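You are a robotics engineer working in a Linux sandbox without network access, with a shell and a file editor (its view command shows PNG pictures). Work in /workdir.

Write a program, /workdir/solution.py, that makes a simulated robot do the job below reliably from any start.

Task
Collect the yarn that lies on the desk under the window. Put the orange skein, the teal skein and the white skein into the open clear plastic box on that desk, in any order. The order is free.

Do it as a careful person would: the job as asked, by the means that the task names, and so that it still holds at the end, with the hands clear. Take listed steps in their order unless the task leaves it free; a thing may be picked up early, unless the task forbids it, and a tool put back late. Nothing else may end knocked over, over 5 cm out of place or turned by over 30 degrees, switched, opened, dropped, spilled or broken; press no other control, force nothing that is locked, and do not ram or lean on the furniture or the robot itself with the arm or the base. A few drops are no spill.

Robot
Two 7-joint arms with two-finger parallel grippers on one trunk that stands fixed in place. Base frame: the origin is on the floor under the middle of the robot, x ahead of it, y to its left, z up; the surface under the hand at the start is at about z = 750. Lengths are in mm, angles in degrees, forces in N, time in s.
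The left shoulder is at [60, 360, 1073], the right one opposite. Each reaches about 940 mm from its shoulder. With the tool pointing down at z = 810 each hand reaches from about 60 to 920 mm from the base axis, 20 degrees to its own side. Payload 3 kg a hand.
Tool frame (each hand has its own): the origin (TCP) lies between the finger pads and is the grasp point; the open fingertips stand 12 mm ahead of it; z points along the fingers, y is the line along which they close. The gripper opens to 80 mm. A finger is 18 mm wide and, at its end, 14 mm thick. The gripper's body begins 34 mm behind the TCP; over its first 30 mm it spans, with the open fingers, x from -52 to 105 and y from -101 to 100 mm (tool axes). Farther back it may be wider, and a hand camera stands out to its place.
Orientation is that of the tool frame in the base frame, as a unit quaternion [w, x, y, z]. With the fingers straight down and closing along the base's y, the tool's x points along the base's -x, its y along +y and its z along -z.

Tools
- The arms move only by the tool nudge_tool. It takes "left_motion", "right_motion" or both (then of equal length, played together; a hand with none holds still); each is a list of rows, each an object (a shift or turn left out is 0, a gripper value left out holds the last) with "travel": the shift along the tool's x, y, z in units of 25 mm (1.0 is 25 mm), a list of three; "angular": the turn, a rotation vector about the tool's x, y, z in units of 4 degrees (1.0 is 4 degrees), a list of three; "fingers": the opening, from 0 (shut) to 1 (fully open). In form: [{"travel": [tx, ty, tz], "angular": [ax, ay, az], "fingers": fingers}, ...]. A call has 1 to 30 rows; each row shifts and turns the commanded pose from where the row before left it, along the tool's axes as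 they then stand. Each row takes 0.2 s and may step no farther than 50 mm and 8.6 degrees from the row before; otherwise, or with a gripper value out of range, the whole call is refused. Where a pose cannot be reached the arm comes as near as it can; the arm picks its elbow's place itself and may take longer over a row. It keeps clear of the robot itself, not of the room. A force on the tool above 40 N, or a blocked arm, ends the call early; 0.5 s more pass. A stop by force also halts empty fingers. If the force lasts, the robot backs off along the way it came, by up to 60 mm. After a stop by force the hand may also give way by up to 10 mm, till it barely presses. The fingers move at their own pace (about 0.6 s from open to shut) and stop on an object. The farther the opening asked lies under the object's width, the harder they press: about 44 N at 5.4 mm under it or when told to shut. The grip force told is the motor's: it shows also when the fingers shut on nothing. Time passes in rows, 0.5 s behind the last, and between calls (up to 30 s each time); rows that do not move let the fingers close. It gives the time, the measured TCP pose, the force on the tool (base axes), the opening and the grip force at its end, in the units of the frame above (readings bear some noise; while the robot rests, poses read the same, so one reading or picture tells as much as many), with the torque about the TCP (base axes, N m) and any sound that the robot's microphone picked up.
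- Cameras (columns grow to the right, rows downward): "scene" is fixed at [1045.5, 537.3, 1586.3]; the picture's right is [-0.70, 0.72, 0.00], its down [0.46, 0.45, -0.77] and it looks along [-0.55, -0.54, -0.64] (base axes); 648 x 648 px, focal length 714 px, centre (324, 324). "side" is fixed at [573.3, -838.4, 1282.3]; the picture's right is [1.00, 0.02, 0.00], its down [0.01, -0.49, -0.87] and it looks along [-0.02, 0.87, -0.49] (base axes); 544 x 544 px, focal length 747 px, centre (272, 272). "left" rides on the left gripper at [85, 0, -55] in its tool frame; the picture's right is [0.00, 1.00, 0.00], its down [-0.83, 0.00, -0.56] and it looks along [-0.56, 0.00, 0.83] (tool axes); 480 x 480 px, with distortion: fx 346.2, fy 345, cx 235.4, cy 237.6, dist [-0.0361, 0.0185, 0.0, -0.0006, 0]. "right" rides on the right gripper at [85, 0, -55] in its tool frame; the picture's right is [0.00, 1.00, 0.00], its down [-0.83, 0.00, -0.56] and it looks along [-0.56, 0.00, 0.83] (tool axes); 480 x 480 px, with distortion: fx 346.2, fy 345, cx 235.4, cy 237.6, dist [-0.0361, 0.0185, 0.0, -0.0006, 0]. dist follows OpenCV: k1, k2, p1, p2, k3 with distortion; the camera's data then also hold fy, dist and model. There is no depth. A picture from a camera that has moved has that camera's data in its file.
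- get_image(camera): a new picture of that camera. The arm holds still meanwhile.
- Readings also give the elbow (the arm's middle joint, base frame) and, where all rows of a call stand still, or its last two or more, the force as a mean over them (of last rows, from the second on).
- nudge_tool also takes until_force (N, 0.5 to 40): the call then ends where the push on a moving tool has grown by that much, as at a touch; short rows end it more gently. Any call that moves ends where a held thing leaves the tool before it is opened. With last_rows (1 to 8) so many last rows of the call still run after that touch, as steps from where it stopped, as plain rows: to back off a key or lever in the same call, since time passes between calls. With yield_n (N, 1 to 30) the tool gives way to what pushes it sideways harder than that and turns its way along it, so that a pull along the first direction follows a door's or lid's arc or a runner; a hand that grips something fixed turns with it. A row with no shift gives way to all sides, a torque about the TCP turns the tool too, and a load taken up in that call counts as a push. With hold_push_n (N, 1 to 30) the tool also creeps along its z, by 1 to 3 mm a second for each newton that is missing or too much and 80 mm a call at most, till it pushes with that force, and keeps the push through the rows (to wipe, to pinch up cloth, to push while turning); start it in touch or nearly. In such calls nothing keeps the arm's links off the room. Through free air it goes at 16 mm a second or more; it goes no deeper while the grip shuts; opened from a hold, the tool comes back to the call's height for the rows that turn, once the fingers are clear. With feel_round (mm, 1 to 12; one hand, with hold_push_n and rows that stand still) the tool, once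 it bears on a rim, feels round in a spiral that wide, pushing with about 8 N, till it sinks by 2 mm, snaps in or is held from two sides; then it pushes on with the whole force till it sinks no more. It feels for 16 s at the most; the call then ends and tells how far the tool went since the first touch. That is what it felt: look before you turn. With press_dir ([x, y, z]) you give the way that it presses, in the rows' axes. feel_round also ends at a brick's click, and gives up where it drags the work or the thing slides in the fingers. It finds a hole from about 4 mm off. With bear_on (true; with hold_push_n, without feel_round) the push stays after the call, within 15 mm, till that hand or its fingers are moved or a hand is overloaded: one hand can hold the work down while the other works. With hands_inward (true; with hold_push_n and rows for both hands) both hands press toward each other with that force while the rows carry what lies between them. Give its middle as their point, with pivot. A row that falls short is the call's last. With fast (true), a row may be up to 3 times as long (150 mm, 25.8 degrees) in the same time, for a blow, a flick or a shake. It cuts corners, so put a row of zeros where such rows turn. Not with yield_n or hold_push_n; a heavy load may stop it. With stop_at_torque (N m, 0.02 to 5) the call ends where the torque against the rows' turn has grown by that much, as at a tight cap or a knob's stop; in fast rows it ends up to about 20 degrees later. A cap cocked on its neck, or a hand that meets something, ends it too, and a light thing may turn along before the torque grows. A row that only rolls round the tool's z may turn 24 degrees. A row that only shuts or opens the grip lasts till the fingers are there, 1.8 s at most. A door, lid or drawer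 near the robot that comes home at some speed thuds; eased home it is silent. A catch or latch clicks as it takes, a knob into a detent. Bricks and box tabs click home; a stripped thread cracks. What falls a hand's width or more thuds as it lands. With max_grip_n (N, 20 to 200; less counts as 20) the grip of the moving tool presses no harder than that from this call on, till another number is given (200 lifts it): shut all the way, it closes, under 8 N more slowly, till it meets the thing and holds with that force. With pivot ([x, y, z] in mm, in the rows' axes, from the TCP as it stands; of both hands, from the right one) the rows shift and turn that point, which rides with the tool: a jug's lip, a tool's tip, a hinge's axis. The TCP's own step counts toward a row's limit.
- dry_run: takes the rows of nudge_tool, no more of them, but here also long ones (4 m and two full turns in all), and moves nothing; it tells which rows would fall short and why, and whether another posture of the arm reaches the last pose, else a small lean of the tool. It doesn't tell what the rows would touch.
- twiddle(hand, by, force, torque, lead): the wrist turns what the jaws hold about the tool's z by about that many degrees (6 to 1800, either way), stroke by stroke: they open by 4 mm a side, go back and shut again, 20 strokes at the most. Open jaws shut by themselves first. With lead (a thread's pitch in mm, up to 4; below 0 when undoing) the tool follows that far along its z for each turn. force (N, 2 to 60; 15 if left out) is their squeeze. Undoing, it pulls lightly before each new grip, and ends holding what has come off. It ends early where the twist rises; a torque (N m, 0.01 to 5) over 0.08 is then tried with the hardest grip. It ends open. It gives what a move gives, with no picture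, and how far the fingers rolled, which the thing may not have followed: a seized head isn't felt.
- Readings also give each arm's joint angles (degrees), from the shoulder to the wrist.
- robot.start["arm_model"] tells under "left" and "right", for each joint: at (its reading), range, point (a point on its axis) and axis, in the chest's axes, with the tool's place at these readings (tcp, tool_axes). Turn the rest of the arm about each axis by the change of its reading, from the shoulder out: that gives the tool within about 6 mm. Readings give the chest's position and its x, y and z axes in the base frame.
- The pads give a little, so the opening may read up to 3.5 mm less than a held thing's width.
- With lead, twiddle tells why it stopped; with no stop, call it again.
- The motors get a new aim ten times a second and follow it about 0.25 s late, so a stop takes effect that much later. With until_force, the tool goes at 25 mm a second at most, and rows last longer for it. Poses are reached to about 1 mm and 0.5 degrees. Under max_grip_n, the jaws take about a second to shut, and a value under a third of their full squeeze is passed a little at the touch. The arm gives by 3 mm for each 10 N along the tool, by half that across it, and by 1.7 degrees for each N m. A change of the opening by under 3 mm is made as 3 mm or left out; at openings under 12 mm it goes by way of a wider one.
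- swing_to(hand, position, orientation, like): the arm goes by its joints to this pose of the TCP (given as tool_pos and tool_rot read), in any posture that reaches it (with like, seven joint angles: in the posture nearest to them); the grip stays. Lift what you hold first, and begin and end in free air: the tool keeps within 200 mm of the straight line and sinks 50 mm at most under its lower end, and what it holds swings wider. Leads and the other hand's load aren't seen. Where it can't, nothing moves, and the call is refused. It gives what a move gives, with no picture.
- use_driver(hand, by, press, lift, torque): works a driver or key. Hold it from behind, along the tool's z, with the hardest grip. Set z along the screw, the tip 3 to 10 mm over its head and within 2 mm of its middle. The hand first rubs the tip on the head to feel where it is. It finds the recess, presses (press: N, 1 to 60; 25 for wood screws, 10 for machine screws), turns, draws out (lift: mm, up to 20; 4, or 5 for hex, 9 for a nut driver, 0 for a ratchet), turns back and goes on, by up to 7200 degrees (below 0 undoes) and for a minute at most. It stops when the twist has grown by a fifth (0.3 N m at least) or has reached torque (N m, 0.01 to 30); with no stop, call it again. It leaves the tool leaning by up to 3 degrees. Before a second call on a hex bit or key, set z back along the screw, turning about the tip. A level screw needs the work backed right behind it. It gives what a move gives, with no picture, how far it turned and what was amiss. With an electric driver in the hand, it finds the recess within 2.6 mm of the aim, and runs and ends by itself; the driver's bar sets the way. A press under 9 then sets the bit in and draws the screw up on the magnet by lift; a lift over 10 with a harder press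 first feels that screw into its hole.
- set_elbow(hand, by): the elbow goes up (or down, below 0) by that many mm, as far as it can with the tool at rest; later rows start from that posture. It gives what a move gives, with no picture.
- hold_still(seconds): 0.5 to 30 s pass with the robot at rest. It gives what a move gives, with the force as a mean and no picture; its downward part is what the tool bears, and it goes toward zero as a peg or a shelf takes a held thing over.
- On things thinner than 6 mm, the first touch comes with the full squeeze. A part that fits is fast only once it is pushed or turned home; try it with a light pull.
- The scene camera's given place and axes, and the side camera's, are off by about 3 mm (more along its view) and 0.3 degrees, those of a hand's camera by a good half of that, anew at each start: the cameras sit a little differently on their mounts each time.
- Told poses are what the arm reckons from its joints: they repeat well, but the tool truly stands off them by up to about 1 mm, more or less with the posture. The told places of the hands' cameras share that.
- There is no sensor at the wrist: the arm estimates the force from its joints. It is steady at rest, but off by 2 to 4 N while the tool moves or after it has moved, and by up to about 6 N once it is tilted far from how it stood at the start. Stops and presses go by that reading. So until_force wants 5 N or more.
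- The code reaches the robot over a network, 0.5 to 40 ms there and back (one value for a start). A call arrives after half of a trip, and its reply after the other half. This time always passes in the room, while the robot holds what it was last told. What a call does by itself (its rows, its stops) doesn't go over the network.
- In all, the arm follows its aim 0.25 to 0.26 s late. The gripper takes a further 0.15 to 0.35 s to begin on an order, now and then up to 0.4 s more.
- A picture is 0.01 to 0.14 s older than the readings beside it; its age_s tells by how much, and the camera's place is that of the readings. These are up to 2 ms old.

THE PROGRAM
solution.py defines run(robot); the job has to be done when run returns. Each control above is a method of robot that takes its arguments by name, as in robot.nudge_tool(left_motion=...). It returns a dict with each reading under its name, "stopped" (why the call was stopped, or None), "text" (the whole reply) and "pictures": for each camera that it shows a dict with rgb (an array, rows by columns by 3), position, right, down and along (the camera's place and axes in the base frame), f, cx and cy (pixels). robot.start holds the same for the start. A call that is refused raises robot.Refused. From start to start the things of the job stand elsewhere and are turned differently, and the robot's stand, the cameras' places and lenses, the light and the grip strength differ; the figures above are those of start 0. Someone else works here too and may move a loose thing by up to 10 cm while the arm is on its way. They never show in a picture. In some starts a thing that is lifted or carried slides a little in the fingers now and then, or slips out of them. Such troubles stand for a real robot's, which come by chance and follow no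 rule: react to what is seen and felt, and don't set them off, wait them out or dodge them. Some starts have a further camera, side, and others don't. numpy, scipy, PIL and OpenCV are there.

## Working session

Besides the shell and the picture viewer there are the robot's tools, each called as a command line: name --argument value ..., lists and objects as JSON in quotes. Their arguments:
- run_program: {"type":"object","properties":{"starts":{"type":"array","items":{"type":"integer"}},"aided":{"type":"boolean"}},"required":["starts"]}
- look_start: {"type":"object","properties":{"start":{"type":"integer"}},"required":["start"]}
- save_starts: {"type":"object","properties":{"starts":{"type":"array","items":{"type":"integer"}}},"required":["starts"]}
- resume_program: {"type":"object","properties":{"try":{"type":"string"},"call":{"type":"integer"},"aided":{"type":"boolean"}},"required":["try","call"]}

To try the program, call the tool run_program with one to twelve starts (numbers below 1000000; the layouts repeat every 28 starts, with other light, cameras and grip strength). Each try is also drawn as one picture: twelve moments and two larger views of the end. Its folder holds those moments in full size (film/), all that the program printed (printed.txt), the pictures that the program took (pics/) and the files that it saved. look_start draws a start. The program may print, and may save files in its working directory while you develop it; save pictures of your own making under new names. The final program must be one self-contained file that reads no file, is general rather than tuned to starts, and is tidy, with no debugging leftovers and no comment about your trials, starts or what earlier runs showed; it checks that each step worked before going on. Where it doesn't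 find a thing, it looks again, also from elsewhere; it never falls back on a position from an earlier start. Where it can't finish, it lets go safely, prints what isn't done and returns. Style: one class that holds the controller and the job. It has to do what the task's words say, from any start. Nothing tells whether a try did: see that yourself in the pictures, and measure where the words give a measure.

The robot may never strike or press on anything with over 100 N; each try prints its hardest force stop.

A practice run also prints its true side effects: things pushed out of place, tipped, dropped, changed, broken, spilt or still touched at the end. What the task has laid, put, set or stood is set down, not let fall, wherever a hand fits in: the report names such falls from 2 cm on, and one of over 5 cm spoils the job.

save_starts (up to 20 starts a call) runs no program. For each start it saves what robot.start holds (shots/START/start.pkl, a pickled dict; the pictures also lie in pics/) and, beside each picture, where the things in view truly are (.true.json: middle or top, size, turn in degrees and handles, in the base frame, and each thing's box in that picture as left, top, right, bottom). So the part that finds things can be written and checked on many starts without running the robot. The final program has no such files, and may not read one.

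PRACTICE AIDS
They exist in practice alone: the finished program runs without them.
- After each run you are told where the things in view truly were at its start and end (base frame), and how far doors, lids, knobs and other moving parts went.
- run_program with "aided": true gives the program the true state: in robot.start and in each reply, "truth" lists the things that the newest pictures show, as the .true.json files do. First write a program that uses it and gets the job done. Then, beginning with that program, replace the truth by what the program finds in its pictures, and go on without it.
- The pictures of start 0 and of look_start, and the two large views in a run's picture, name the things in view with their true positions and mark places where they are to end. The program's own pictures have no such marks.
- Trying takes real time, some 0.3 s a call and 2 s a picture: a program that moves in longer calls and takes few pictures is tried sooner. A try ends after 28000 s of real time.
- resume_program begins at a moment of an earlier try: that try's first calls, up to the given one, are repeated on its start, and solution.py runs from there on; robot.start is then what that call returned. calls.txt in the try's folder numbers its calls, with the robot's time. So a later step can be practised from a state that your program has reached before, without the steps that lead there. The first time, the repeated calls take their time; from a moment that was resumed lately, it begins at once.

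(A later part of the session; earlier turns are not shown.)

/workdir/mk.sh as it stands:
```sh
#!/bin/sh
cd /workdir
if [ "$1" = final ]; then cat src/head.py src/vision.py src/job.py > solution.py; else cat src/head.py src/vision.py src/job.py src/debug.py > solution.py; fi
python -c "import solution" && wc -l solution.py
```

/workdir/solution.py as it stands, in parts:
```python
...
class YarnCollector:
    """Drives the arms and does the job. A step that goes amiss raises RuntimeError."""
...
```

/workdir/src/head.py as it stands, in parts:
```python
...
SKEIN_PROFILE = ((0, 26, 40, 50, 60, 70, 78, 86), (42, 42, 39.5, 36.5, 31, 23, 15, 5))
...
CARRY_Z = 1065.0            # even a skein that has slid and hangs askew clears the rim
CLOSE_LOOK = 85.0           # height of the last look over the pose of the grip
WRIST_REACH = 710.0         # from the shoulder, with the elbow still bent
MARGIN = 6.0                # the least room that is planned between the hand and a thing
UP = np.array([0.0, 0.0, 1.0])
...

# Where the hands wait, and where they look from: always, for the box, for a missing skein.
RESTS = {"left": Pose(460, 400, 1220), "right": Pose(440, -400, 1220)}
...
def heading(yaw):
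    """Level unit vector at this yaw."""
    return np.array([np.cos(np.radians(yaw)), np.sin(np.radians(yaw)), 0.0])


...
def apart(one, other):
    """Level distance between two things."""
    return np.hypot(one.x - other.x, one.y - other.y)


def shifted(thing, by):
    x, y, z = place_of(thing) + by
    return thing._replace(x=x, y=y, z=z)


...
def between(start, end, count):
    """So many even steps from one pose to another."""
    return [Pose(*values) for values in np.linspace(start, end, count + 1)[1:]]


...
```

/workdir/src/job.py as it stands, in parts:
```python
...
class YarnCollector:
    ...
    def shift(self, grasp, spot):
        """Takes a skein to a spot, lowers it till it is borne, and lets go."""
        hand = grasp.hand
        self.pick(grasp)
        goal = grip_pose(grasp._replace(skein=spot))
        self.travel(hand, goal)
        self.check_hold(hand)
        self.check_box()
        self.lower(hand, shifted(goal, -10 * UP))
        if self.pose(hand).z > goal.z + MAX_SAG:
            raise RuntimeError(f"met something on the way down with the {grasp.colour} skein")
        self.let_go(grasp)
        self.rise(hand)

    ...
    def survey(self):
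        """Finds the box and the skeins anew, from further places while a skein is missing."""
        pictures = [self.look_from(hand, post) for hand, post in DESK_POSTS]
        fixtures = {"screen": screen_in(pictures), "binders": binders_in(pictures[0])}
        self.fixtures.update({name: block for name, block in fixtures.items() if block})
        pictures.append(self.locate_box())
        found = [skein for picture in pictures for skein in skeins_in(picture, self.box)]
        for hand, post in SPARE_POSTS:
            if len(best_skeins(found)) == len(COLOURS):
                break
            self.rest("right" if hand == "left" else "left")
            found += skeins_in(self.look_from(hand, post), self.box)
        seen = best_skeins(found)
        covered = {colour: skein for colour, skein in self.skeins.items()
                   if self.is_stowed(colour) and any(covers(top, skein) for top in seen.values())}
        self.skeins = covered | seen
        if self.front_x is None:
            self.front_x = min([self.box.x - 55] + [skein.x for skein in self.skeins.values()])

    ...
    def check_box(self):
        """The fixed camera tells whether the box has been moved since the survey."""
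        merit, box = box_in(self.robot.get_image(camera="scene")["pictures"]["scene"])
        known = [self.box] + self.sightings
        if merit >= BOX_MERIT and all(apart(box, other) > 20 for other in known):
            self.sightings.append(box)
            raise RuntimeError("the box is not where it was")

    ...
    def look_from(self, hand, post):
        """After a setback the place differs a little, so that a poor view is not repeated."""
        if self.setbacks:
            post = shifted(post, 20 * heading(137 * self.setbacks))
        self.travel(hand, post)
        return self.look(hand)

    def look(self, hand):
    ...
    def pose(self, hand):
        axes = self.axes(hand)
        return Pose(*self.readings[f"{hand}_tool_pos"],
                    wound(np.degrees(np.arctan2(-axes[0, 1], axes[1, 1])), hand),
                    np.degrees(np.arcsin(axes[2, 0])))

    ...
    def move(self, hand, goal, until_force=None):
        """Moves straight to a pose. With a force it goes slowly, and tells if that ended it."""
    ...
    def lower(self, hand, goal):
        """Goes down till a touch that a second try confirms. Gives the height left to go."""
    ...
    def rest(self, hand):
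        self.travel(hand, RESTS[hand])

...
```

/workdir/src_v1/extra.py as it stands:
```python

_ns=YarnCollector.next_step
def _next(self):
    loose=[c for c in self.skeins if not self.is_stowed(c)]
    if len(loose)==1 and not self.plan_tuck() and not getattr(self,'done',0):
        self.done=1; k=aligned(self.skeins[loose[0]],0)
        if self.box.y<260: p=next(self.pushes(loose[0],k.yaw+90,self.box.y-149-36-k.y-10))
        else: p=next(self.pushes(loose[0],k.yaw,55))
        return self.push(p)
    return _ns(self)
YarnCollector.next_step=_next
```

```bash
cd /workdir && cat sl.py; python sl.py 2>&1 | tail -40; cat src/extra.py; ls runs | tr '\n' ' '
```

```text
"""when did slip-outs happen: time since the grip / since the lift began, and where"""
import sys,re,glob
for f in sorted(glob.glob('runs/*/log.txt')):
    k=0; rows=[]
    for l in open(f):
        m=re.match(r'(\d+) t=(\S+) (\S+) (\w+) (\[.*?\]) F=\[.*?\] w=(\S+)/(\S+) ?(.*)',l)
        if not m: continue
        t=float(m[2]); w,g=float(m[6]),float(m[7])
        if m[3].endswith('pick/set_fingers') or m[3].endswith('grip/set_fingers') or (m[3].endswith('set_fingers') and 30<w<70 and g>4): k+=1; t0=t; rows=[(0,m[5],w,g)]
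        elif rows: rows.append((round(t-t0,1),m[5],w,g))
        if 'left the tool' in m[8] and rows: print(f[5:-8],'grip',k,' '.join(f'{a}:{b.replace(" ","")}w{c:.0f}/{d:.0f}' for a,b,c,d in rows[:1]+rows[-3:]))
023_start46 grip 1 0:[741,-134,802]w40/39 0:[741,-134,802]w40/39
024_start119 grip 3 0:[679,-200,794]w43/40 0:[679,-200,794]w43/40
024_start127 grip 4 0:[668,-128,795]w43/24 3.7:[668,-128,908]w43/22 6.6:[660,-122,1065]w43/24 8.5:[669,54,1066]w0/11
024_start128 grip 3 0:[635,-67,794]w44/37 0:[635,-67,794]w44/37
024_start128 grip 5 0:[637,-167,794]w39/38 0:[637,-167,794]w39/38
024_start131 grip 1 0:[682,-109,795]w39/40 0:[682,-109,795]w39/40 3.5:[682,-109,898]w0/33
025_start8 grip 1 0:[601,56,794]w42/29 4.6:[601,56,909]w41/30 6.4:[601,56,1064]w41/29 8.0:[651,223,1066]w31/0
026_start8 grip 4 0:[656,-140,795]w42/28 0:[656,-140,795]w42/28 3.5:[656,-140,909]w42/29 5.1:[651,-136,1028]w0/25
028_start26 grip 2 0:[698,-60,793]w42/39 0:[698,-60,793]w42/39
028_start26 grip 3 0:[623,-188,794]w42/23 3.6:[623,-187,910]w40/39 6.7:[612,-176,1065]w39/41 9.4:[641,21,1065]w29/0
028_start36 grip 3 0:[646,-161,795]w43/13 0:[646,-161,795]w43/13
028_start8 grip 4 0:[668,71,795]w43/31 0:[668,71,795]w43/31
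029_start112 grip 5 0:[632,-169,796]w38/44 0:[632,-169,796]w38/44
029_start129 grip 1 0:[613,-98,794]w45/29 0:[613,-98,794]w45/29
029_start129 grip 2 0:[598,14,794]w42/27 0:[598,14,794]w42/27
029_start129 grip 4 0:[672,-131,796]w41/23 0:[672,-131,796]w41/23 3.6:[671,-130,909]w40/28 5.3:[660,-120,1064]w23/0
029_start129 grip 5 0:[660,-124,794]w55/29 0:[660,-124,794]w55/29
029_start133 grip 2 0:[683,-108,795]w44/21 0:[683,-108,795]w44/21 4.5:[682,-109,909]w41/29 5.6:[679,-105,982]w0/25
029_start133 grip 3 0:[687,-103,794]w49/30 0:[687,-103,794]w49/30
029_start133 grip 5 0:[625,-178,796]w41/32 11.4:[639,306,1065]w40/27 12.2:[642,305,1065]w40/27 14.8:[642,306,1038]w5/0
029_start134 grip 3 0:[681,-196,795]w44/16 0:[681,-196,795]w44/16


# test hook: let a skein fall at an awkward place
_shift=YarnCollector.shift; _st=dict(k=0)
def _drop(self,grasp,spot):
    K={490: (1, -150, 0), 460: (3, -100, 0), 494: (3, -55, 15), 626: (2, -135, 40)}; at,across,turn=K[min(K,key=lambda k:abs(k-self.robot.start['left_tool_pos'][0]))]
    if is_direct(grasp) and not self.is_stowed(grasp.colour) and sum(map(self.is_stowed,COLOURS))==at-1 and not _st['k']:
        self.pick(grasp); box=aligned(self.box,-40); _st['k']=1
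        self.travel('left',shifted(Pose(box.x,box.y,CARRY_Z,box.yaw+turn),across*heading(box.yaw+90)))
        self.set_fingers('left',OPEN); raise RuntimeError(f'HOOK drop {at,across,turn}')
    _shift(self,grasp,spot)
YarnCollector.shift=_drop
003_start20 004_start20 005_start20 006_start12 007_start20 008_start0 009_start10 009_start14 009_start17 009_start18 009_start2 009_start5 010_start12 010_start20 011_start0 011_start12 011_start20 012_start12 013_start12 014_start12 015_start12 015_start14 015_start6 015_start9 016_start10 016_start6 017_start9 018_start9 019_start9 020_start30 020_start31 020_start32 020_start33 020_start39 020_start46 021_start30 021_start33 022_start39 022_start46 023_start46 024_start113 024_start119 024_start120 024_start125 024_start127 024_start128 024_start131 024_start132 025_start1 025_start23 025_start8 026_start8 027_start8 028_start23 028_start26 028_start36 028_start8 029_start112 029_start129 029_start133 029_start134 029_start135 029_start136 029_start137 029_start138 029_start139 029_start141 030_start133 
```

```bash
cd /workdir && cat runs/02[0-9]_*/printed.txt | sed 's/orange\|teal\|white/X/' | sort | uniq -c | sort -rn | cut -c1-200 | head -30; grep -l "falls short" runs/*/printed.txt; cat src/vision.py
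```

```text
     34 All yarn is in the box.
     26 Setback: a skein is not to be seen
     25 Setback: the X skein is not where it was
     12 Setback: found no way to take the skeins that are left
     11 Setback: the skein slipped from the left hand
     11 Setback: the right hand falls short of its aim
      5 Setback: the fingers did not get down behind the X skein
      4 Setback: the fingers did not meet the top of the X skein
      3 Setback: the skein slipped from the right hand
      3 Setback: the X skein met something on the way down
      2 The X skein fell into the box and could not be set down anew.
      2 Setback: the box is not to be seen
      2 Not seen in the box: X.
      1 hook mode 2
      1 hook mode 1
      1 hook mode 0
      1 Setback: the right hand holds no skein
      1 Setback: the left arm was stopped: stopped in row 2 (left hand): the force on the tool passed its limit at 40 N (the readings are from after the stop); the commanded pose is now the measured o
      1 Setback: the box is not where it was
      1 Setback: HOOK drop (3, -55, 15)
      1 Setback: HOOK drop (3, -100, 0)
      1 Setback: HOOK drop (2, -135, 40)
      1 Setback: HOOK drop (1, -150, 0)
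      1 Not seen in the box: X, teal, white.
      1 Not seen in the box: X
runs/017_start9/printed.txt
runs/029_start141/printed.txt
# ---------------------------------------------------------------------------- seeing

def project(picture, points):
    """Pixels (column, row) of points in a picture."""
    axes = np.column_stack([picture["right"], picture["down"], picture["along"]])
    x, y, depth = np.moveaxis((points - picture["position"]) @ axes, -1, 0)
    x, y = np.array([x, y]) / np.where(depth > 10, depth, np.nan)
    k1, k2, p1, p2, k3 = picture.get("dist", np.zeros(5))
    r2 = x * x + y * y
    gain = 1 + r2 * (k1 + r2 * (k2 + r2 * k3))
    x, y = (x * gain + 2 * p1 * x * y + p2 * (r2 + 2 * x * x),
            y * gain + 2 * p2 * x * y + p1 * (r2 + 2 * y * y))
    fx, fy = picture["f"], picture.get("fy", picture["f"])
    return np.stack([fx * x + picture["cx"], fy * y + picture["cy"]], -1)


def sample(image, pixels):
    """Values of an image at these pixels; nan outside of it."""
    if image.ndim == 3:
        return np.array([sample(image[..., k], pixels) for k in range(image.shape[2])])
    where = np.moveaxis(np.nan_to_num(pixels[..., ::-1], nan=-9.0), -1, 0)
    return ndimage.map_coordinates(image, where, order=1, cval=np.nan)


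def seen_mean(values, least=0.5):
    """Mean over the last axis of what is in view; it fades where under this share is."""
    count = np.isfinite(values).sum(axis=-1)
    return np.nansum(values, axis=-1) / np.maximum(count, least * values.shape[-1])


def level_grid(z, spacing):
    """Points at this height over all of the desk, by x and y."""
    xs, ys = np.arange(380.0, 1000.0, spacing), np.arange(-760.0, 760.0, spacing)
    return np.stack(np.meshgrid(xs, ys, [z], indexing="ij"), -1)[:, :, 0]


def climb(score, start, step, reach=2):
    """The best of a small grid of (x, y, z, yaw) around a start; a step of 0 fixes a value."""
    ticks = [size * np.arange(-reach, reach + 1) if size else [0] for size in step]
    trials = np.add(start, list(itertools.product(*ticks)))
    return trials[np.argmax(score(trials))]


def resized(picture, poses, height):
    """Poses slid along the line of sight from this height to their z: only their size changes."""
    eye = picture["position"]
    level = np.column_stack([poses[:, :2], np.full(len(poses), height)])
    share = (poses[:, 2:3] - eye[2]) / (height - eye[2])
    return np.column_stack([eye + share * (level - eye), poses[:, 3]])


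def blurred(image, sigma):
    return cv2.GaussianBlur(image, (0, 0), sigma)


def camera_offset(picture):
    """How far a hand camera truly sits toward its right, told by the open fingers' symmetry."""
    down, right = np.tanh(np.array(np.gradient(blurred(picture["rgb"].mean(axis=2), 1.0))) / 8)
    outward, row = np.meshgrid(np.arange(120, 205), np.arange(335, 425))

    def symmetry(shift):
        pixels = np.array([np.dstack([picture["cx"] + shift + side * outward, row])
                           for side in (1, -1)])
        match = sample(down, pixels).prod(axis=0) - sample(right, pixels).prod(axis=0)
        return (match ** 2).sum()

    return -max(np.arange(-20, 20, 0.25), key=symmetry) * FINGER_DEPTH / picture["f"]


def view_of(picture):
    """A picture with the maps that skeins are found in."""
    rgb = blurred(picture["rgb"].astype(np.float32), 1.0)
    low, high = rgb.min(axis=2), rgb.max(axis=2) + 1
    pale = np.clip((low / high - 0.55) / 0.2, 0, 1) * np.clip((low - 70) / 50, 0, 1)
    down, right = np.gradient(cv2.cvtColor(rgb / 255, cv2.COLOR_RGB2Lab), axis=(0, 1))
    edges = np.stack([right * right, right * down, down * down], -1).sum(axis=2)
    pixels_per_mm = 0.87 * picture["f"] / (picture["position"][2] - DESK_Z - 40)
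    return View(picture, rgb, pale, edges, blurred(edges, 3.5 * pixels_per_mm), pixels_per_mm)


def on_edge(edges, pixels, onward, faint):
    """From 0 to 1: do edges run along these short lines? Those under `faint` count little."""
    xx, xy, yy = sample(edges, pixels)
    u, v = np.moveaxis(onward - pixels, -1, 0)
    across = ((xx - yy) * (v * v - u * u) - 4 * xy * u * v) / (u * u + v * v + 1e-9)
    return np.clip(across / (xx + yy + faint), 0, 1)


def skein_pixels(view, poses, along, around=None, side=1):
    """Pixels of points on skeins with poses (x, y, z, yaw); nan where they face away.

    A point lies `along` the axis and `around` it from the side that faces the camera; with no
    `around` it lies on the outline, on the given side.
    """
    wide, high = view.section
    squash = np.array([1, 1, high / wide])
    poses = poses[:, None]
    yaw = np.radians(poses[..., 3:])
    axis = np.concatenate([np.cos(yaw), np.sin(yaw), 0 * yaw], axis=-1)
    eye = (view.picture["position"] - poses[..., :3]) / squash
    eye_along = (eye * axis).sum(axis=-1)
    facing = eye - eye_along[..., None] * axis
    distance = np.linalg.norm(facing, axis=-1)
    facing /= distance[..., None]
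    radius, ahead, behind = (wide * np.interp(np.abs(along + d), *SKEIN_PROFILE) for d in (0, 4, -4))
    horizon = (radius - (ahead - behind) / 8 * (along - eye_along)) / distance
    if around is None:
        around = side * np.arccos(np.where(np.abs(horizon) < 1, horizon, np.nan))
    else:
        around = np.where(np.cos(np.radians(around)) > horizon, np.radians(around), np.nan)
    out = np.cos(around)[..., None] * facing + np.sin(around)[..., None] * np.cross(axis, facing)
    offset = along[:, None] * axis + radius[:, None] * out
    return project(view.picture, poses[..., :3] + offset * squash)


def patch(along, around):
    return [values.ravel().astype(float) for values in np.meshgrid(along, around)]


BAND = patch((-16, 0, 16), (-45, -15, 15, 45))
BAND_EDGES = patch((-BAND_HALF, BAND_HALF), range(-65, 66, 10))
ENDS = patch((-58, -48, -37, 37, 48, 58), (-40, -15, 15, 40))
OUTLINE = patch(np.linspace(-78, 78, 27), (-1, 1))


def likeness(view, poses):
    """From 0 to 1: is there a smooth pale band between two ends with twisted ribs?"""
    along, around = ENDS
    ribs = on_edge(view.grain, skein_pixels(view, poses, along, around),
                   skein_pixels(view, poses, along + 1, around + RIB_TWIST), faint=0.15)
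    ribs = np.sqrt(seen_mean(ribs[:, along < 0]) * seen_mean(ribs[:, along > 0]))
    return ribs * seen_mean(sample(view.pale, skein_pixels(view, poses, *BAND)))


def sharpness(view, edges, poses, faint):
    """From 0 to 1: do the outlines of a skein and of its band lie on edges in the picture?"""
    along, side = OUTLINE
    outline = on_edge(edges, skein_pixels(view, poses, along, side=side),
                      skein_pixels(view, poses, along + 1, side=side), faint)
    along, around = BAND_EDGES
    band = on_edge(edges, skein_pixels(view, poses, along, around),
                   skein_pixels(view, poses, along, around + 1), faint)
    return seen_mean(np.hstack([outline, band]), least=0.75)


def fit_skein(view, pose):
    """The skein nearest to a rough pose (x, y, z, yaw): its merit, colour and block."""
    return max(fit_outline(view._replace(section=section), pose) for section in SKEIN_SECTIONS)


def fit_outline(view, pose):
    picture, height = view.picture, pose[2]
    for step, rise, reach in ((4, 0, 3), (2, 3, 2), (1, 2, 1), (0.5, 1, 1), (0.3, 0, 2)):
        edges = blurred(view.edges, 0.5 * step * view.pixels_per_mm)
        pose = climb(lambda poses: sharpness(view, edges, resized(picture, poses, height), 30),
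                     pose, (step, step, rise, step), reach)
    best = resized(picture, pose[None], height)
    band, ends = (1 + seen_mean(sample(view.rgb, skein_pixels(view, best, *part))[:, 0], least=0.1)
                  for part in (BAND, ENDS))
    red, green, _ = ends / band
    colour = "teal" if red < 0.85 * green else "orange" if red > 1.12 * green else "white"
    merit = np.sqrt(likeness(view, best)[0]) * sharpness(view, edges, best, faint=2)[0]
    return merit, colour, Block(pose[0], pose[1], height, pose[3], *SKEIN_SIZE)


def skeins_in(picture, box):
    """What looks like a skein in a picture, on the desk, in the box or on another skein."""
    view = view_of(picture)
    for z in DESK_Z + SKEIN_SIZE[2] * np.array([0.5, 1.5]):
        places = level_grid(z, 8.0).reshape(-1, 3)
        if box:
            inside = (np.abs(local(places, box)[:, :2]) < np.array(box[4:6]) / 2).all(axis=1)
            places[inside, 2] += BOX_WALL
        poses = np.column_stack([places, np.zeros(len(places))])
        front = skein_pixels(view, poses, np.zeros(1), np.zeros(1))
        poses = poses[sample(view.pale, front)[:, 0] > 0.5]
        poses = np.vstack([poses + [0, 0, 0, yaw] for yaw in range(0, 180, 15)])
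        scores = likeness(view, poses)
        poses, scores = poses[scores > 0.2], scores[scores > 0.2]
        scores = np.sqrt(scores) * sharpness(view, view.grain, poses, faint=3)
        for _ in range(6):
            if not scores.any():
                break
            best = poses[scores.argmax()]
            yield fit_skein(view, best)
            scores[np.linalg.norm(poses[:, :2] - best[:2], axis=1) < 35] = 0


def best_skeins(found):
    """The likeliest skein of each colour, no two in one place; a pile is the less likely."""
    skeins = {}
    for merit, colour, skein in sorted(found, key=lambda find: find[2].z / 700 - find[0]):
        gaps = [np.linalg.norm(place_of(skein) - place_of(other)) for other in skeins.values()]
        if merit >= SKEIN_MERIT and colour not in skeins and all(gap > 55 for gap in gaps):
            skeins[colour] = skein
    return skeins


def laid_out(poses, along, across):
    """Points of a level pattern, for each of the poses (x, y, z, yaw)."""
    x, y, z, yaw = poses.T[..., None]
    cos, sin = np.cos(np.radians(yaw)), np.sin(np.radians(yaw))
    return np.stack([x + cos * along - sin * across, y + sin * along + cos * across,
                     z + 0 * along], -1)


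def rim_points(poses, out):
    """Points round the rims of boxes, so far outside the rim's pale line."""
    run, one = np.linspace(-0.85, 0.85, 20), np.ones(20)
    square = np.hstack([[run, one], [run, -one], [one, run], [-one, run]])
    return laid_out(poses, *square * (np.array(BOX_SIZE[:2])[:, None] / 2 + RIM_LINE[0] + out))


def box_in(picture):
    """The box whose rim shows best as a thin pale line: its merit and block."""
    blue = np.sqrt(blurred(picture["rgb"][..., 2].astype(np.float32), 0.8))
    height = RIM_Z + RIM_LINE[1]

    def crest(poses):
        poses = resized(picture, poses, height)
        inner, middle, outer = (sample(blue, project(picture, rim_points(poses, out)))
                                for out in (-7, 0, 7))
        return seen_mean(np.tanh(middle - inner) + np.tanh(middle - outer), least=0.8) / 2

    spacing, half = 3.0, 72
    grid = level_grid(height, spacing)
    plan = np.nan_to_num(sample(blue, project(picture, grid)), nan=0).astype(np.float32)
    lines = blurred(np.tanh(cv2.morphologyEx(plan, cv2.MORPH_TOPHAT, np.ones((5, 5))) / 1.5), 1.0)
    guesses = []
    for yaw in range(0, 180, 2):
        cells = np.rint(rim_points(np.array([[0, 0, 0, yaw]]), 0)[0, :, :2] / spacing).astype(int)
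        rim = np.zeros((2 * half + 1,) * 2, np.float32)
        rim[tuple(cells.T + half)] = 1
        scores = cv2.filter2D(lines, -1, rim, borderType=cv2.BORDER_CONSTANT)
        guesses.append((scores.max(), *grid.reshape(-1, 3)[scores.argmax()], yaw))
    fits = []
    for _ in range(6):
        _, *pose = max(guesses)
        guesses = [guess for guess in guesses if abs(wrap(guess[-1] - pose[-1], 180)) > 3]
        for step in (2.0, 1.0, 0.3):
            pose = climb(crest, pose, (step, step, 2 * step, step / 3))
        x, y, _, yaw = pose
        fits.append((crest(pose[None])[0], Block(x, y, RIM_Z - BOX_SIZE[2] / 2, yaw, *BOX_SIZE)))
    return max(fits)


def screen_in(pictures):
    """The room that the computer's screen takes, found by its dark lower edge; or None."""
    darks = [np.clip((85 - blurred(picture["rgb"].max(axis=2).astype(np.float32), 1.5)) / 35, 0, 1)
             for picture in pictures]
    half = SCREEN_WIDTH / 2
    run, ends = np.linspace(-half + 8, half - 8, 16), np.array([-1, 1, -1, 1])
    inside = np.r_[run, ends * (half - 8)], np.r_[np.full(16, -8), -8, -8, -16, -16]
    outside = np.r_[run, ends * (half + 16)], np.r_[np.full(16, 8), -8, -8, 0, 0]

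    def edge(poses):
        return seen_mean(np.hstack([sample(dark, project(picture, laid_out(poses, *inside)))
                                    - sample(dark, project(picture, laid_out(poses, *outside)))
                                    for picture, dark in zip(pictures, darks)]))

    pose = climb(edge, (920, 80, SCREEN_Z[0], 90), (9, 20, 0, 2.5), reach=12)
    for step in (4.0, 1.5):
        pose = climb(edge, pose, (step, 2 * step, 0, step / 4))
    if edge(pose[None])[0] < 0.25:
        return None
    screen = Block(*pose[:2], np.mean(SCREEN_Z), pose[3], SCREEN_WIDTH + 30, 100, np.ptp(SCREEN_Z))
    return shifted(screen, -35 * heading(screen.yaw + 90))


def binders_in(picture):
    """The stack of binders, found by its purple cover; or None."""
    grid = level_grid(BINDERS_TOP - 15, 3.0)
    red, green, blue = sample(picture["rgb"].astype(np.float32), project(picture, grid))
    purple = ((blue > 1.4 * green + 15) & (blue > 0.95 * red)).astype(np.uint8)
    patches, _ = ndimage.label(cv2.morphologyEx(purple, cv2.MORPH_CLOSE, np.ones((9, 9))))
    sizes = np.bincount(patches.ravel())[1:]
    if not np.any(sizes > 200):
        return None
    cover = grid[patches == 1 + sizes.argmax()][:, :2].astype(np.float32)
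    middle, (length, width), yaw = cv2.minAreaRect(cover)
    return Block(*middle, (DESK_Z + BINDERS_TOP) / 2, yaw, length + 8, width + 8,
                 BINDERS_TOP - DESK_Z)
```

```bash
cd /workdir && cp -r src src_v3 && python - <<'E'
import re
def sub(f,a,b,n=1):
    s=open(f).read(); assert s.count(a)==n,(f,a,s.count(a)); open(f,'w').write(s.replace(a,b))
sub('src/head.py','''CLOSE_LOOK = 85.0 ''','''FEEL_Z = 980.0              # from here down a carried skein may meet something
CLOSE_LOOK = 85.0 ''')
sub('src/head.py','''MARGIN = 6.0  ''','''HANDS_APART = 320.0         # nearer than this, one arm may stand in the other's way
MARGIN = 6.0  ''')
sub('src/head.py','''# Where the hands wait,''','''OTHER_HAND = {"left": "right", "right": "left"}
# Where the hands wait,''')
sub('src/job.py','self.rest("right" if hand == "left" else "left")','self.rest(OTHER_HAND[hand])',2)
sub('src/job.py','''            post = shifted(post, 20 * heading(137 * self.setbacks))
''','''            post = shifted(post, 20 * heading(137 * self.setbacks))
        if apart(self.pose(OTHER_HAND[hand]), post) < HANDS_APART:
            self.rest(OTHER_HAND[hand])
''')
sub('src/job.py','''        self.check_box()
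        self.lower(hand, shifted(goal, -10 * UP))
''','''        self.check_box()
        self.move(hand, goal._replace(z=FEEL_Z))
        self.lower(hand, shifted(goal, -10 * UP))
''')
sub('src/vision.py','''    radius, ahead, behind = (wide * np.interp(np.abs(along + d), *SKEIN_PROFILE) for d in (0, 4, -4))
''','''    radius, ahead, behind = (wide * np.interp(np.abs(along + step), *SKEIN_PROFILE)
                             for step in (0, 4, -4))
''')
E
./mk.sh; cat mock.py | head -120
```

```text
1145 solution.py
"""kinematic mock to exercise the planner offline"""
import sys,copy,pickle,json,glob,time,io,contextlib,numpy as np
from scipy.spatial.transform import Rotation as Rot
from geo import load
def build():
    ns={}; exec(''.join(open('src/'+f).read() for f in ('head.py','vision.py','job.py')),ns)
    Y=ns['YarnCollector']; Block=ns['Block']
    def survey(self):
        m=self.robot; self.box=m.blk(m.bx); self.fixtures=m.fix
        self.skeins={c:m.blk(t) for c,t in zip(ns['COLOURS'],m.sk)}
        if self.front_x is None: self.front_x=min([self.box.x-55]+[k.x for k in self.skeins.values()])
    def drag(self,d):
        t=self.robot.sk[ns['COLOURS'].index(d.colour)]; v=ns['place_of'](d.end)-ns['place_of'](d.start); t['centre']=(t['centre']+0.5*v).tolist(); self.robot.ev.append(f"DRAG({d.hand[0]},{d.start.lean:.0f},{np.linalg.norm(v):.0f})")
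    Y.drag=drag; Y.survey=survey; Y.aim=lambda s,g:g; Y.check_box=lambda s:None; ns['camera_offset']=lambda p:0
    return ns
class Mock:
    class Refused(Exception): pass
    def __init__(s,n,ns,jit=None):
        d,sk,bx=load(n); s.ns=ns; s.start=d; s.st=dict(d); s.sk=copy.deepcopy(sk); s.bx=bx; s.held={}; s.calls=0
        s.mon=[t for f in glob.glob(f'shots/{n}/pics/*.true.json') for t in json.load(open(f))['things'] if t['name']=='webcam shutter'][:1]
        s.ev=[]; ps=[d['pictures']['right'],d['pictures']['left']]
        s.fix={k:v for k,v in (('screen',ns['screen_in'](ps)),('binders',ns['binders_in'](ps[0]))) if v}
    def blk(s,t): return s.ns['Block'](*t['centre'],t['yaw'],*t['size'])
    def hold_still(s,seconds): return s.st
    def get_image(s,camera): return {'pictures':{camera:{'truth':copy.deepcopy(s.sk+[s.bx]+s.mon)}}}
    def nudge_tool(s,**k):
        h='left' if 'left_motion' in k else 'right'; st=s.st=dict(s.st); st['stopped']=None; s.calls+=1
        p=np.array(st[h+'_tool_pos'],float); R=Rot.from_quat(np.roll(st[h+'_tool_rot'],-1)).as_matrix()
        assert 1<=len(k[h+'_motion'])<=30
        for r in k[h+'_motion']:
            d=R@np.array(r.get('travel',[0,0,0]))*25; a=np.array(r.get('angular',[0,0,0]))*4
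            assert np.linalg.norm(d)<=50 and np.linalg.norm(a)<=8.6
            R2=R@Rot.from_rotvec(a,degrees=True).as_matrix(); t=s.held.get(h)
            if t:
                c=p+d+R2@R.T@(np.array(t['centre'])-p)
                floor=791 if s.ns['lies_in'](s.blk(t)._replace(z=800),s.blk(s.bx)) else 787
                for o in s.sk:
                    if o is not t and s.ns['clearance'](s.ns['block_points'](s.blk(t)._replace(z=787)),[s.blk(o)])<0: floor=max(floor,o['centre'][2]+75)
                if c[2]<floor-1 and d[2]<-1: st['stopped']='touch'; t['centre'][2]=floor; break
                t['centre']=c.tolist(); Q=R2@R.T; t['yaw']+=np.degrees(np.arctan2(Q[1,0],Q[0,0]))
            elif st[h+"_gripper_width"]<30 and p[2]<840 and abs(d[2])<.5 and 'until_force' in k:
                o=min(s.sk,key=lambda o:s.ns['clearance'](p[None],[s.blk(o)])); 
                if np.linalg.norm(d[:2])>1: o['centre']=(np.array(o['centre'])+d*[1,1,0]*.99).tolist()
            p=p+d; R=R2
            if 'fingers' in r:
                w=r['fingers']*80; st[h+'_gripper_force']=0
                if 5<w<30:
                    o=min(s.sk,key=lambda o:s.ns['clearance'](p[None],[s.blk(o)])); u=R[:,1]; o['centre']=(np.array(o['centre'])+u*np.sign(u@(o['centre']-p))*(w/2-3)).tolist()
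                if w>70 and t: del s.held[h]
                for o in s.sk:
                    if w<1 and np.linalg.norm(o['centre']-p)<48: s.held[h]=o; w=42; st[h+'_gripper_force']=25
                st[h+'_gripper_width']=w
        st[h+'_tool_pos']=p.tolist(); st[h+'_tool_rot']=np.roll(Rot.from_matrix(R).as_quat(),1).tolist()
        return st
def one(n,seed=None):
    ns=build(); m=Mock(n,ns); Y=ns['YarnCollector']; ev=m.ev; Y.PATIENCE=1
    if seed is not None:
        rng=np.random.default_rng(seed); fix=list(m.fix.values())
        while 1:
            t=m.sk[rng.integers(3)]; a=rng.uniform(0,360); b=ns['shifted'](m.blk(t),rng.uniform(50,100)*ns['heading'](a))
            if 570<b.x<830 and ns['clearance'](ns['block_points'](b),[m.blk(o) for o in m.sk+[m.bx] if o is not t]+fix)>8: t['centre']=list(b[:3]); break
    for name in ('shift','push'):
        def spy(f,name):
            def g(self,*a):
                g=a[0]; ev.append(f"{g.hand[0].upper()}{g.colour[0]}{'/p%d'%g.past if g.past else ''}{'/l%d'%g.lean if g.lean else ''}{'/flip' if abs(g.skein.yaw)>100 else ''}" if name=='shift' else ('.' if g.opening else f"PUSH({g.hand[0]},lean{g.start.lean:.0f},{ns['apart'](g.start,g.end):.0f})"))
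                return f(self,*a)
            return g
        setattr(Y,name,spy(getattr(Y,name),name))
    lay=[(int(t['centre'][0]),int(t['centre'][1]),int(t['yaw'])) for t in m.sk+[m.bx]]
    t0=time.time(); o=io.StringIO()
    with contextlib.redirect_stdout(o): Y(m).run()
    ok='All' in o.getvalue()
    return ok,f"{n} {seed} {' '.join(ev)} {time.time()-t0:.0f}s {'' if ok else 'FAIL '+str(lay)} {'STACK' if max(t['centre'][2] for t in m.sk)>830 else ''}"
if __name__=='__main__':
    from multiprocessing import Pool
    jobs=[(n,None) for n in range(28)] if len(sys.argv)<2 else [(n%28,n) for n in range(int(sys.argv[1]),int(sys.argv[2]))]
    for ok,txt in Pool(2).starmap(one,jobs):
        if len(sys.argv)<2 or not ok or 'STACK' in txt or 'DRAG' in txt: print(txt)
```

```bash
cd /workdir && python - <<'E'
def sub(f,a,b,n=1):
    s=open(f).read(); assert s.count(a)==n,(f,a,s.count(a)); open(f,'w').write(s.replace(a,b))
sub('src/head.py','''FEEL_Z = 980.0              # from here down a carried skein may meet something
''','')
sub('src/job.py','''        self.move(hand, goal._replace(z=FEEL_Z))
''','''        self.move(hand, between(self.pose(hand), goal, 3)[0])       # still above the rim
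''')
E
./mk.sh; OMP_NUM_THREADS=1 timeout 550 python mock.py
```

```text
1144 solution.py
0 None Lt/flip . Rw Lw . Ro/p40/flip Lo 4s  
1 None Lo . Lt . Lw/p40/flip 1s  
2 None Lt . Ro/p40 Lo . PUSH(l,lean35,33) Lw 2s  
3 None Rt Lt . Ro/p-15 Lo . PUSH(l,lean35,33) Lw/p-15 3s  
4 None Lw/p40/flip . Lt/p40/flip . Ro/p20 Lo 2s  
5 None Lt/p-15 . Ro Lo . PUSH(l,lean35,33) Lw 2s  
6 None Lw . Lt . Ro Lo 3s  
7 None Lw . Lt . Ro Lo 2s  
8 None Lw . Lt . Lo 1s  
9 None Lt/p-15 . Lw/p40 . Ro Lo 2s  
10 None Lw . Lt . Ro Lo 2s  
11 None Lt . Ro Lo . PUSH(l,lean35,33) Lw 2s  
12 None Lt . PUSH(r,lean0,37) Lo/p20/flip . PUSH(l,lean35,73) Lw 3s  
13 None Lw/p-15 . Lt/p40/flip . Ro/p40/flip Lo 2s  
14 None Lt . Lw . Ro/p40/flip Lo 2s  
15 None Lw/p-15 . Rt/p40 Lt . Ro Lo 5s  
16 None Lw . Rt Lt . Ro Lo 4s  
17 None Lt . Lw/p40/flip . Ro Lo 2s  
18 None Lt . Ro Lo . PUSH(l,lean35,33) Lw 2s  
19 None Lt . Ro/p40 Lo . PUSH(l,lean35,33) Lw 2s  
20 None Lw . PUSH(r,lean35,33) Rt Lt . PUSH(r,lean35,53) Ro Lo 7s  
21 None Lw . Lt . Ro Lo 2s  
22 None Lt . Lw/p-15 . Ro Lo 3s  
23 None Lw . Lt . Lo/p40/flip 1s  
24 None Lt . Lw/p40/flip . PUSH(r,lean0,37) Lo/p-15 3s  
25 None Lw . Rt Lt . PUSH(r,lean35,53) Ro Lo 6s  
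26 None Lw/p-15 . Lt . Lo/p40/flip 1s  
27 None Lw/p40 . Lt/p40/flip . Ro Lo 2s  
```

```bash
cd /workdir && cat > src/extra.py <<'E'


# test hook: abort each grasp once at the last look, and each carry once over its goal
_aim=YarnCollector.aim; _seen=set()
def _abort(self,grasp):
    key=(grasp.hand,grasp.colour)
    if self.pose(grasp.hand).z<950 and key not in _seen:
        _seen.add(key); raise RuntimeError(f'HOOK abort {key}')
    return _aim(self,grasp)
YarnCollector.aim=_abort
E
./mk.sh && cat src/extra.py >> solution.py && python -c "import solution"
```

```text
1144 solution.py
```

run_program --starts '[141,133]'

```text
start 141: the program ran to its end; ended at 460 s after 221 calls; force stops 0; side effects: none; picture: runs/031_start141/film.png
truly, at the start (base frame, mm): yarn skein middle [591.0, -209.0, 787.0], turned 177.0 degrees; yarn box middle [642.0, 297.0, 830.0], turned 168.0 degrees; yarn skein middle [708.0, 43.0, 787.0], turned 31.0 degrees; yarn skein middle [632.0, -107.0, 787.0], turned 170.0 degrees
truly, at the end (base frame, mm): yarn skein middle [681.0, 397.0, 791.0], turned 168.0 degrees; yarn box middle [642.0, 297.0, 830.0], turned 168.0 degrees; yarn skein middle [629.0, 298.0, 791.0], turned 169.0 degrees; yarn skein middle [634.0, 190.0, 791.0], turned 169.0 degrees
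truly, parts that move: sale computer power button slides from 0 (shut) to 2 (open) mm: -0 at the start, -0 to -0 on the way, -0 at the end; calculator plus key slides from 0 (shut) to 2 (open) mm: -0 at the start, -0 to -0 on the way, -0 at the end; calculator equals key slides from 0 (shut) to 2 (open) mm: -0 at the start, -0 to -0 on the way, -0 at the end; calculator zero key slides from 0 (shut) to 2 (open) mm: -0 at the start, -0 to -0 on the way, -0 at the end; calculator clear key slides from 0 (shut) to 2 (open) mm: -0 at the start, -0 to -0 on the way, -0 at the end; calculator minus key slides from 0 (shut) to 2 (open) mm: -0 at the start, -0 to -0 on the way, -0 at the end; calculator three key slides from 0 (shut) to 2 (open) mm: -0 at the start, -0 to -0 on the way, -0 at the end; calculator two key slides from 0 (shut) to 2 (open) mm: -0 at the start, -0 to -0 on the way, -0 at the end
Setback: HOOK abort ('left', 'white')
Setback: HOOK abort ('left', 'teal')
Setback: HOOK abort ('left', 'orange')
All yarn is in the box.

start 133: the program ran to its end; ended at 619 s after 299 calls; force stops 0; side effects: none; picture: runs/031_start133/film.png
truly, at the start (base frame, mm): yarn skein middle [680.0, -217.0, 787.0], turned 3.0 degrees; yarn box middle [629.0, 304.0, 830.0], turned 7.0 degrees; yarn skein middle [618.0, 27.0, 787.0], turned -134.0 degrees; yarn skein middle [700.0, -110.0, 787.0], turned 0.0 degrees; webcam shutter middle [913.0, 77.0, 1173.0], slid to 0.0 (shut 0.0, open 22.0)
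truly, at the end (base frame, mm): yarn skein middle [644.0, 310.0, 791.0], turned 7.0 degrees; yarn box middle [629.0, 304.0, 830.0], turned 7.0 degrees; yarn skein middle [633.0, 413.0, 791.0], turned -174.0 degrees; yarn skein middle [659.0, 202.0, 791.0], turned 7.0 degrees
truly, parts that move: webcam shutter slides from 0 (shut) to 22 (open) mm: 0 at the start, 0 to 0 on the way, 0 at the end; sale computer power button slides from 0 (shut) to 2 (open) mm: -0 at the start, -0 to -0 on the way, -0 at the end; calculator plus key slides from 0 (shut) to 2 (open) mm: -0 at the start, -0 to -0 on the way, -0 at the end; calculator minus key slides from 0 (shut) to 2 (open) mm: -0 at the start, -0 to -0 on the way, -0 at the end; calculator times key slides from 0 (shut) to 2 (open) mm: -0 at the start, -0 to -0 on the way, -0 at the end; calculator equals key slides from 0 (shut) to 2 (open) mm: -0 at the start, -0 to -0 on the way, -0 at the end; calculator three key slides from 0 (shut) to 2 (open) mm: -0 at the start, -0 to -0 on the way, -0 at the end; calculator slash key slides from 0 (shut) to 2 (open) mm: -0 at the start, -0 to -0 on the way, -0 at the end
Setback: HOOK abort ('left', 'orange')
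Setback: HOOK abort ('left', 'teal')
Setback: the skein slipped from the left hand
Setback: HOOK abort ('right', 'white')
Setback: HOOK abort ('left', 'white')
All yarn is in the box.
```

```bash
cd /workdir && ./mk.sh && tail -3 solution.py
```

```text
1144 solution.py
    spyf('best_skeins'); spyf('box_in')
    J=YarnCollector(L); J.run()
    if 'EXTRA' in globals(): EXTRA(J)
```

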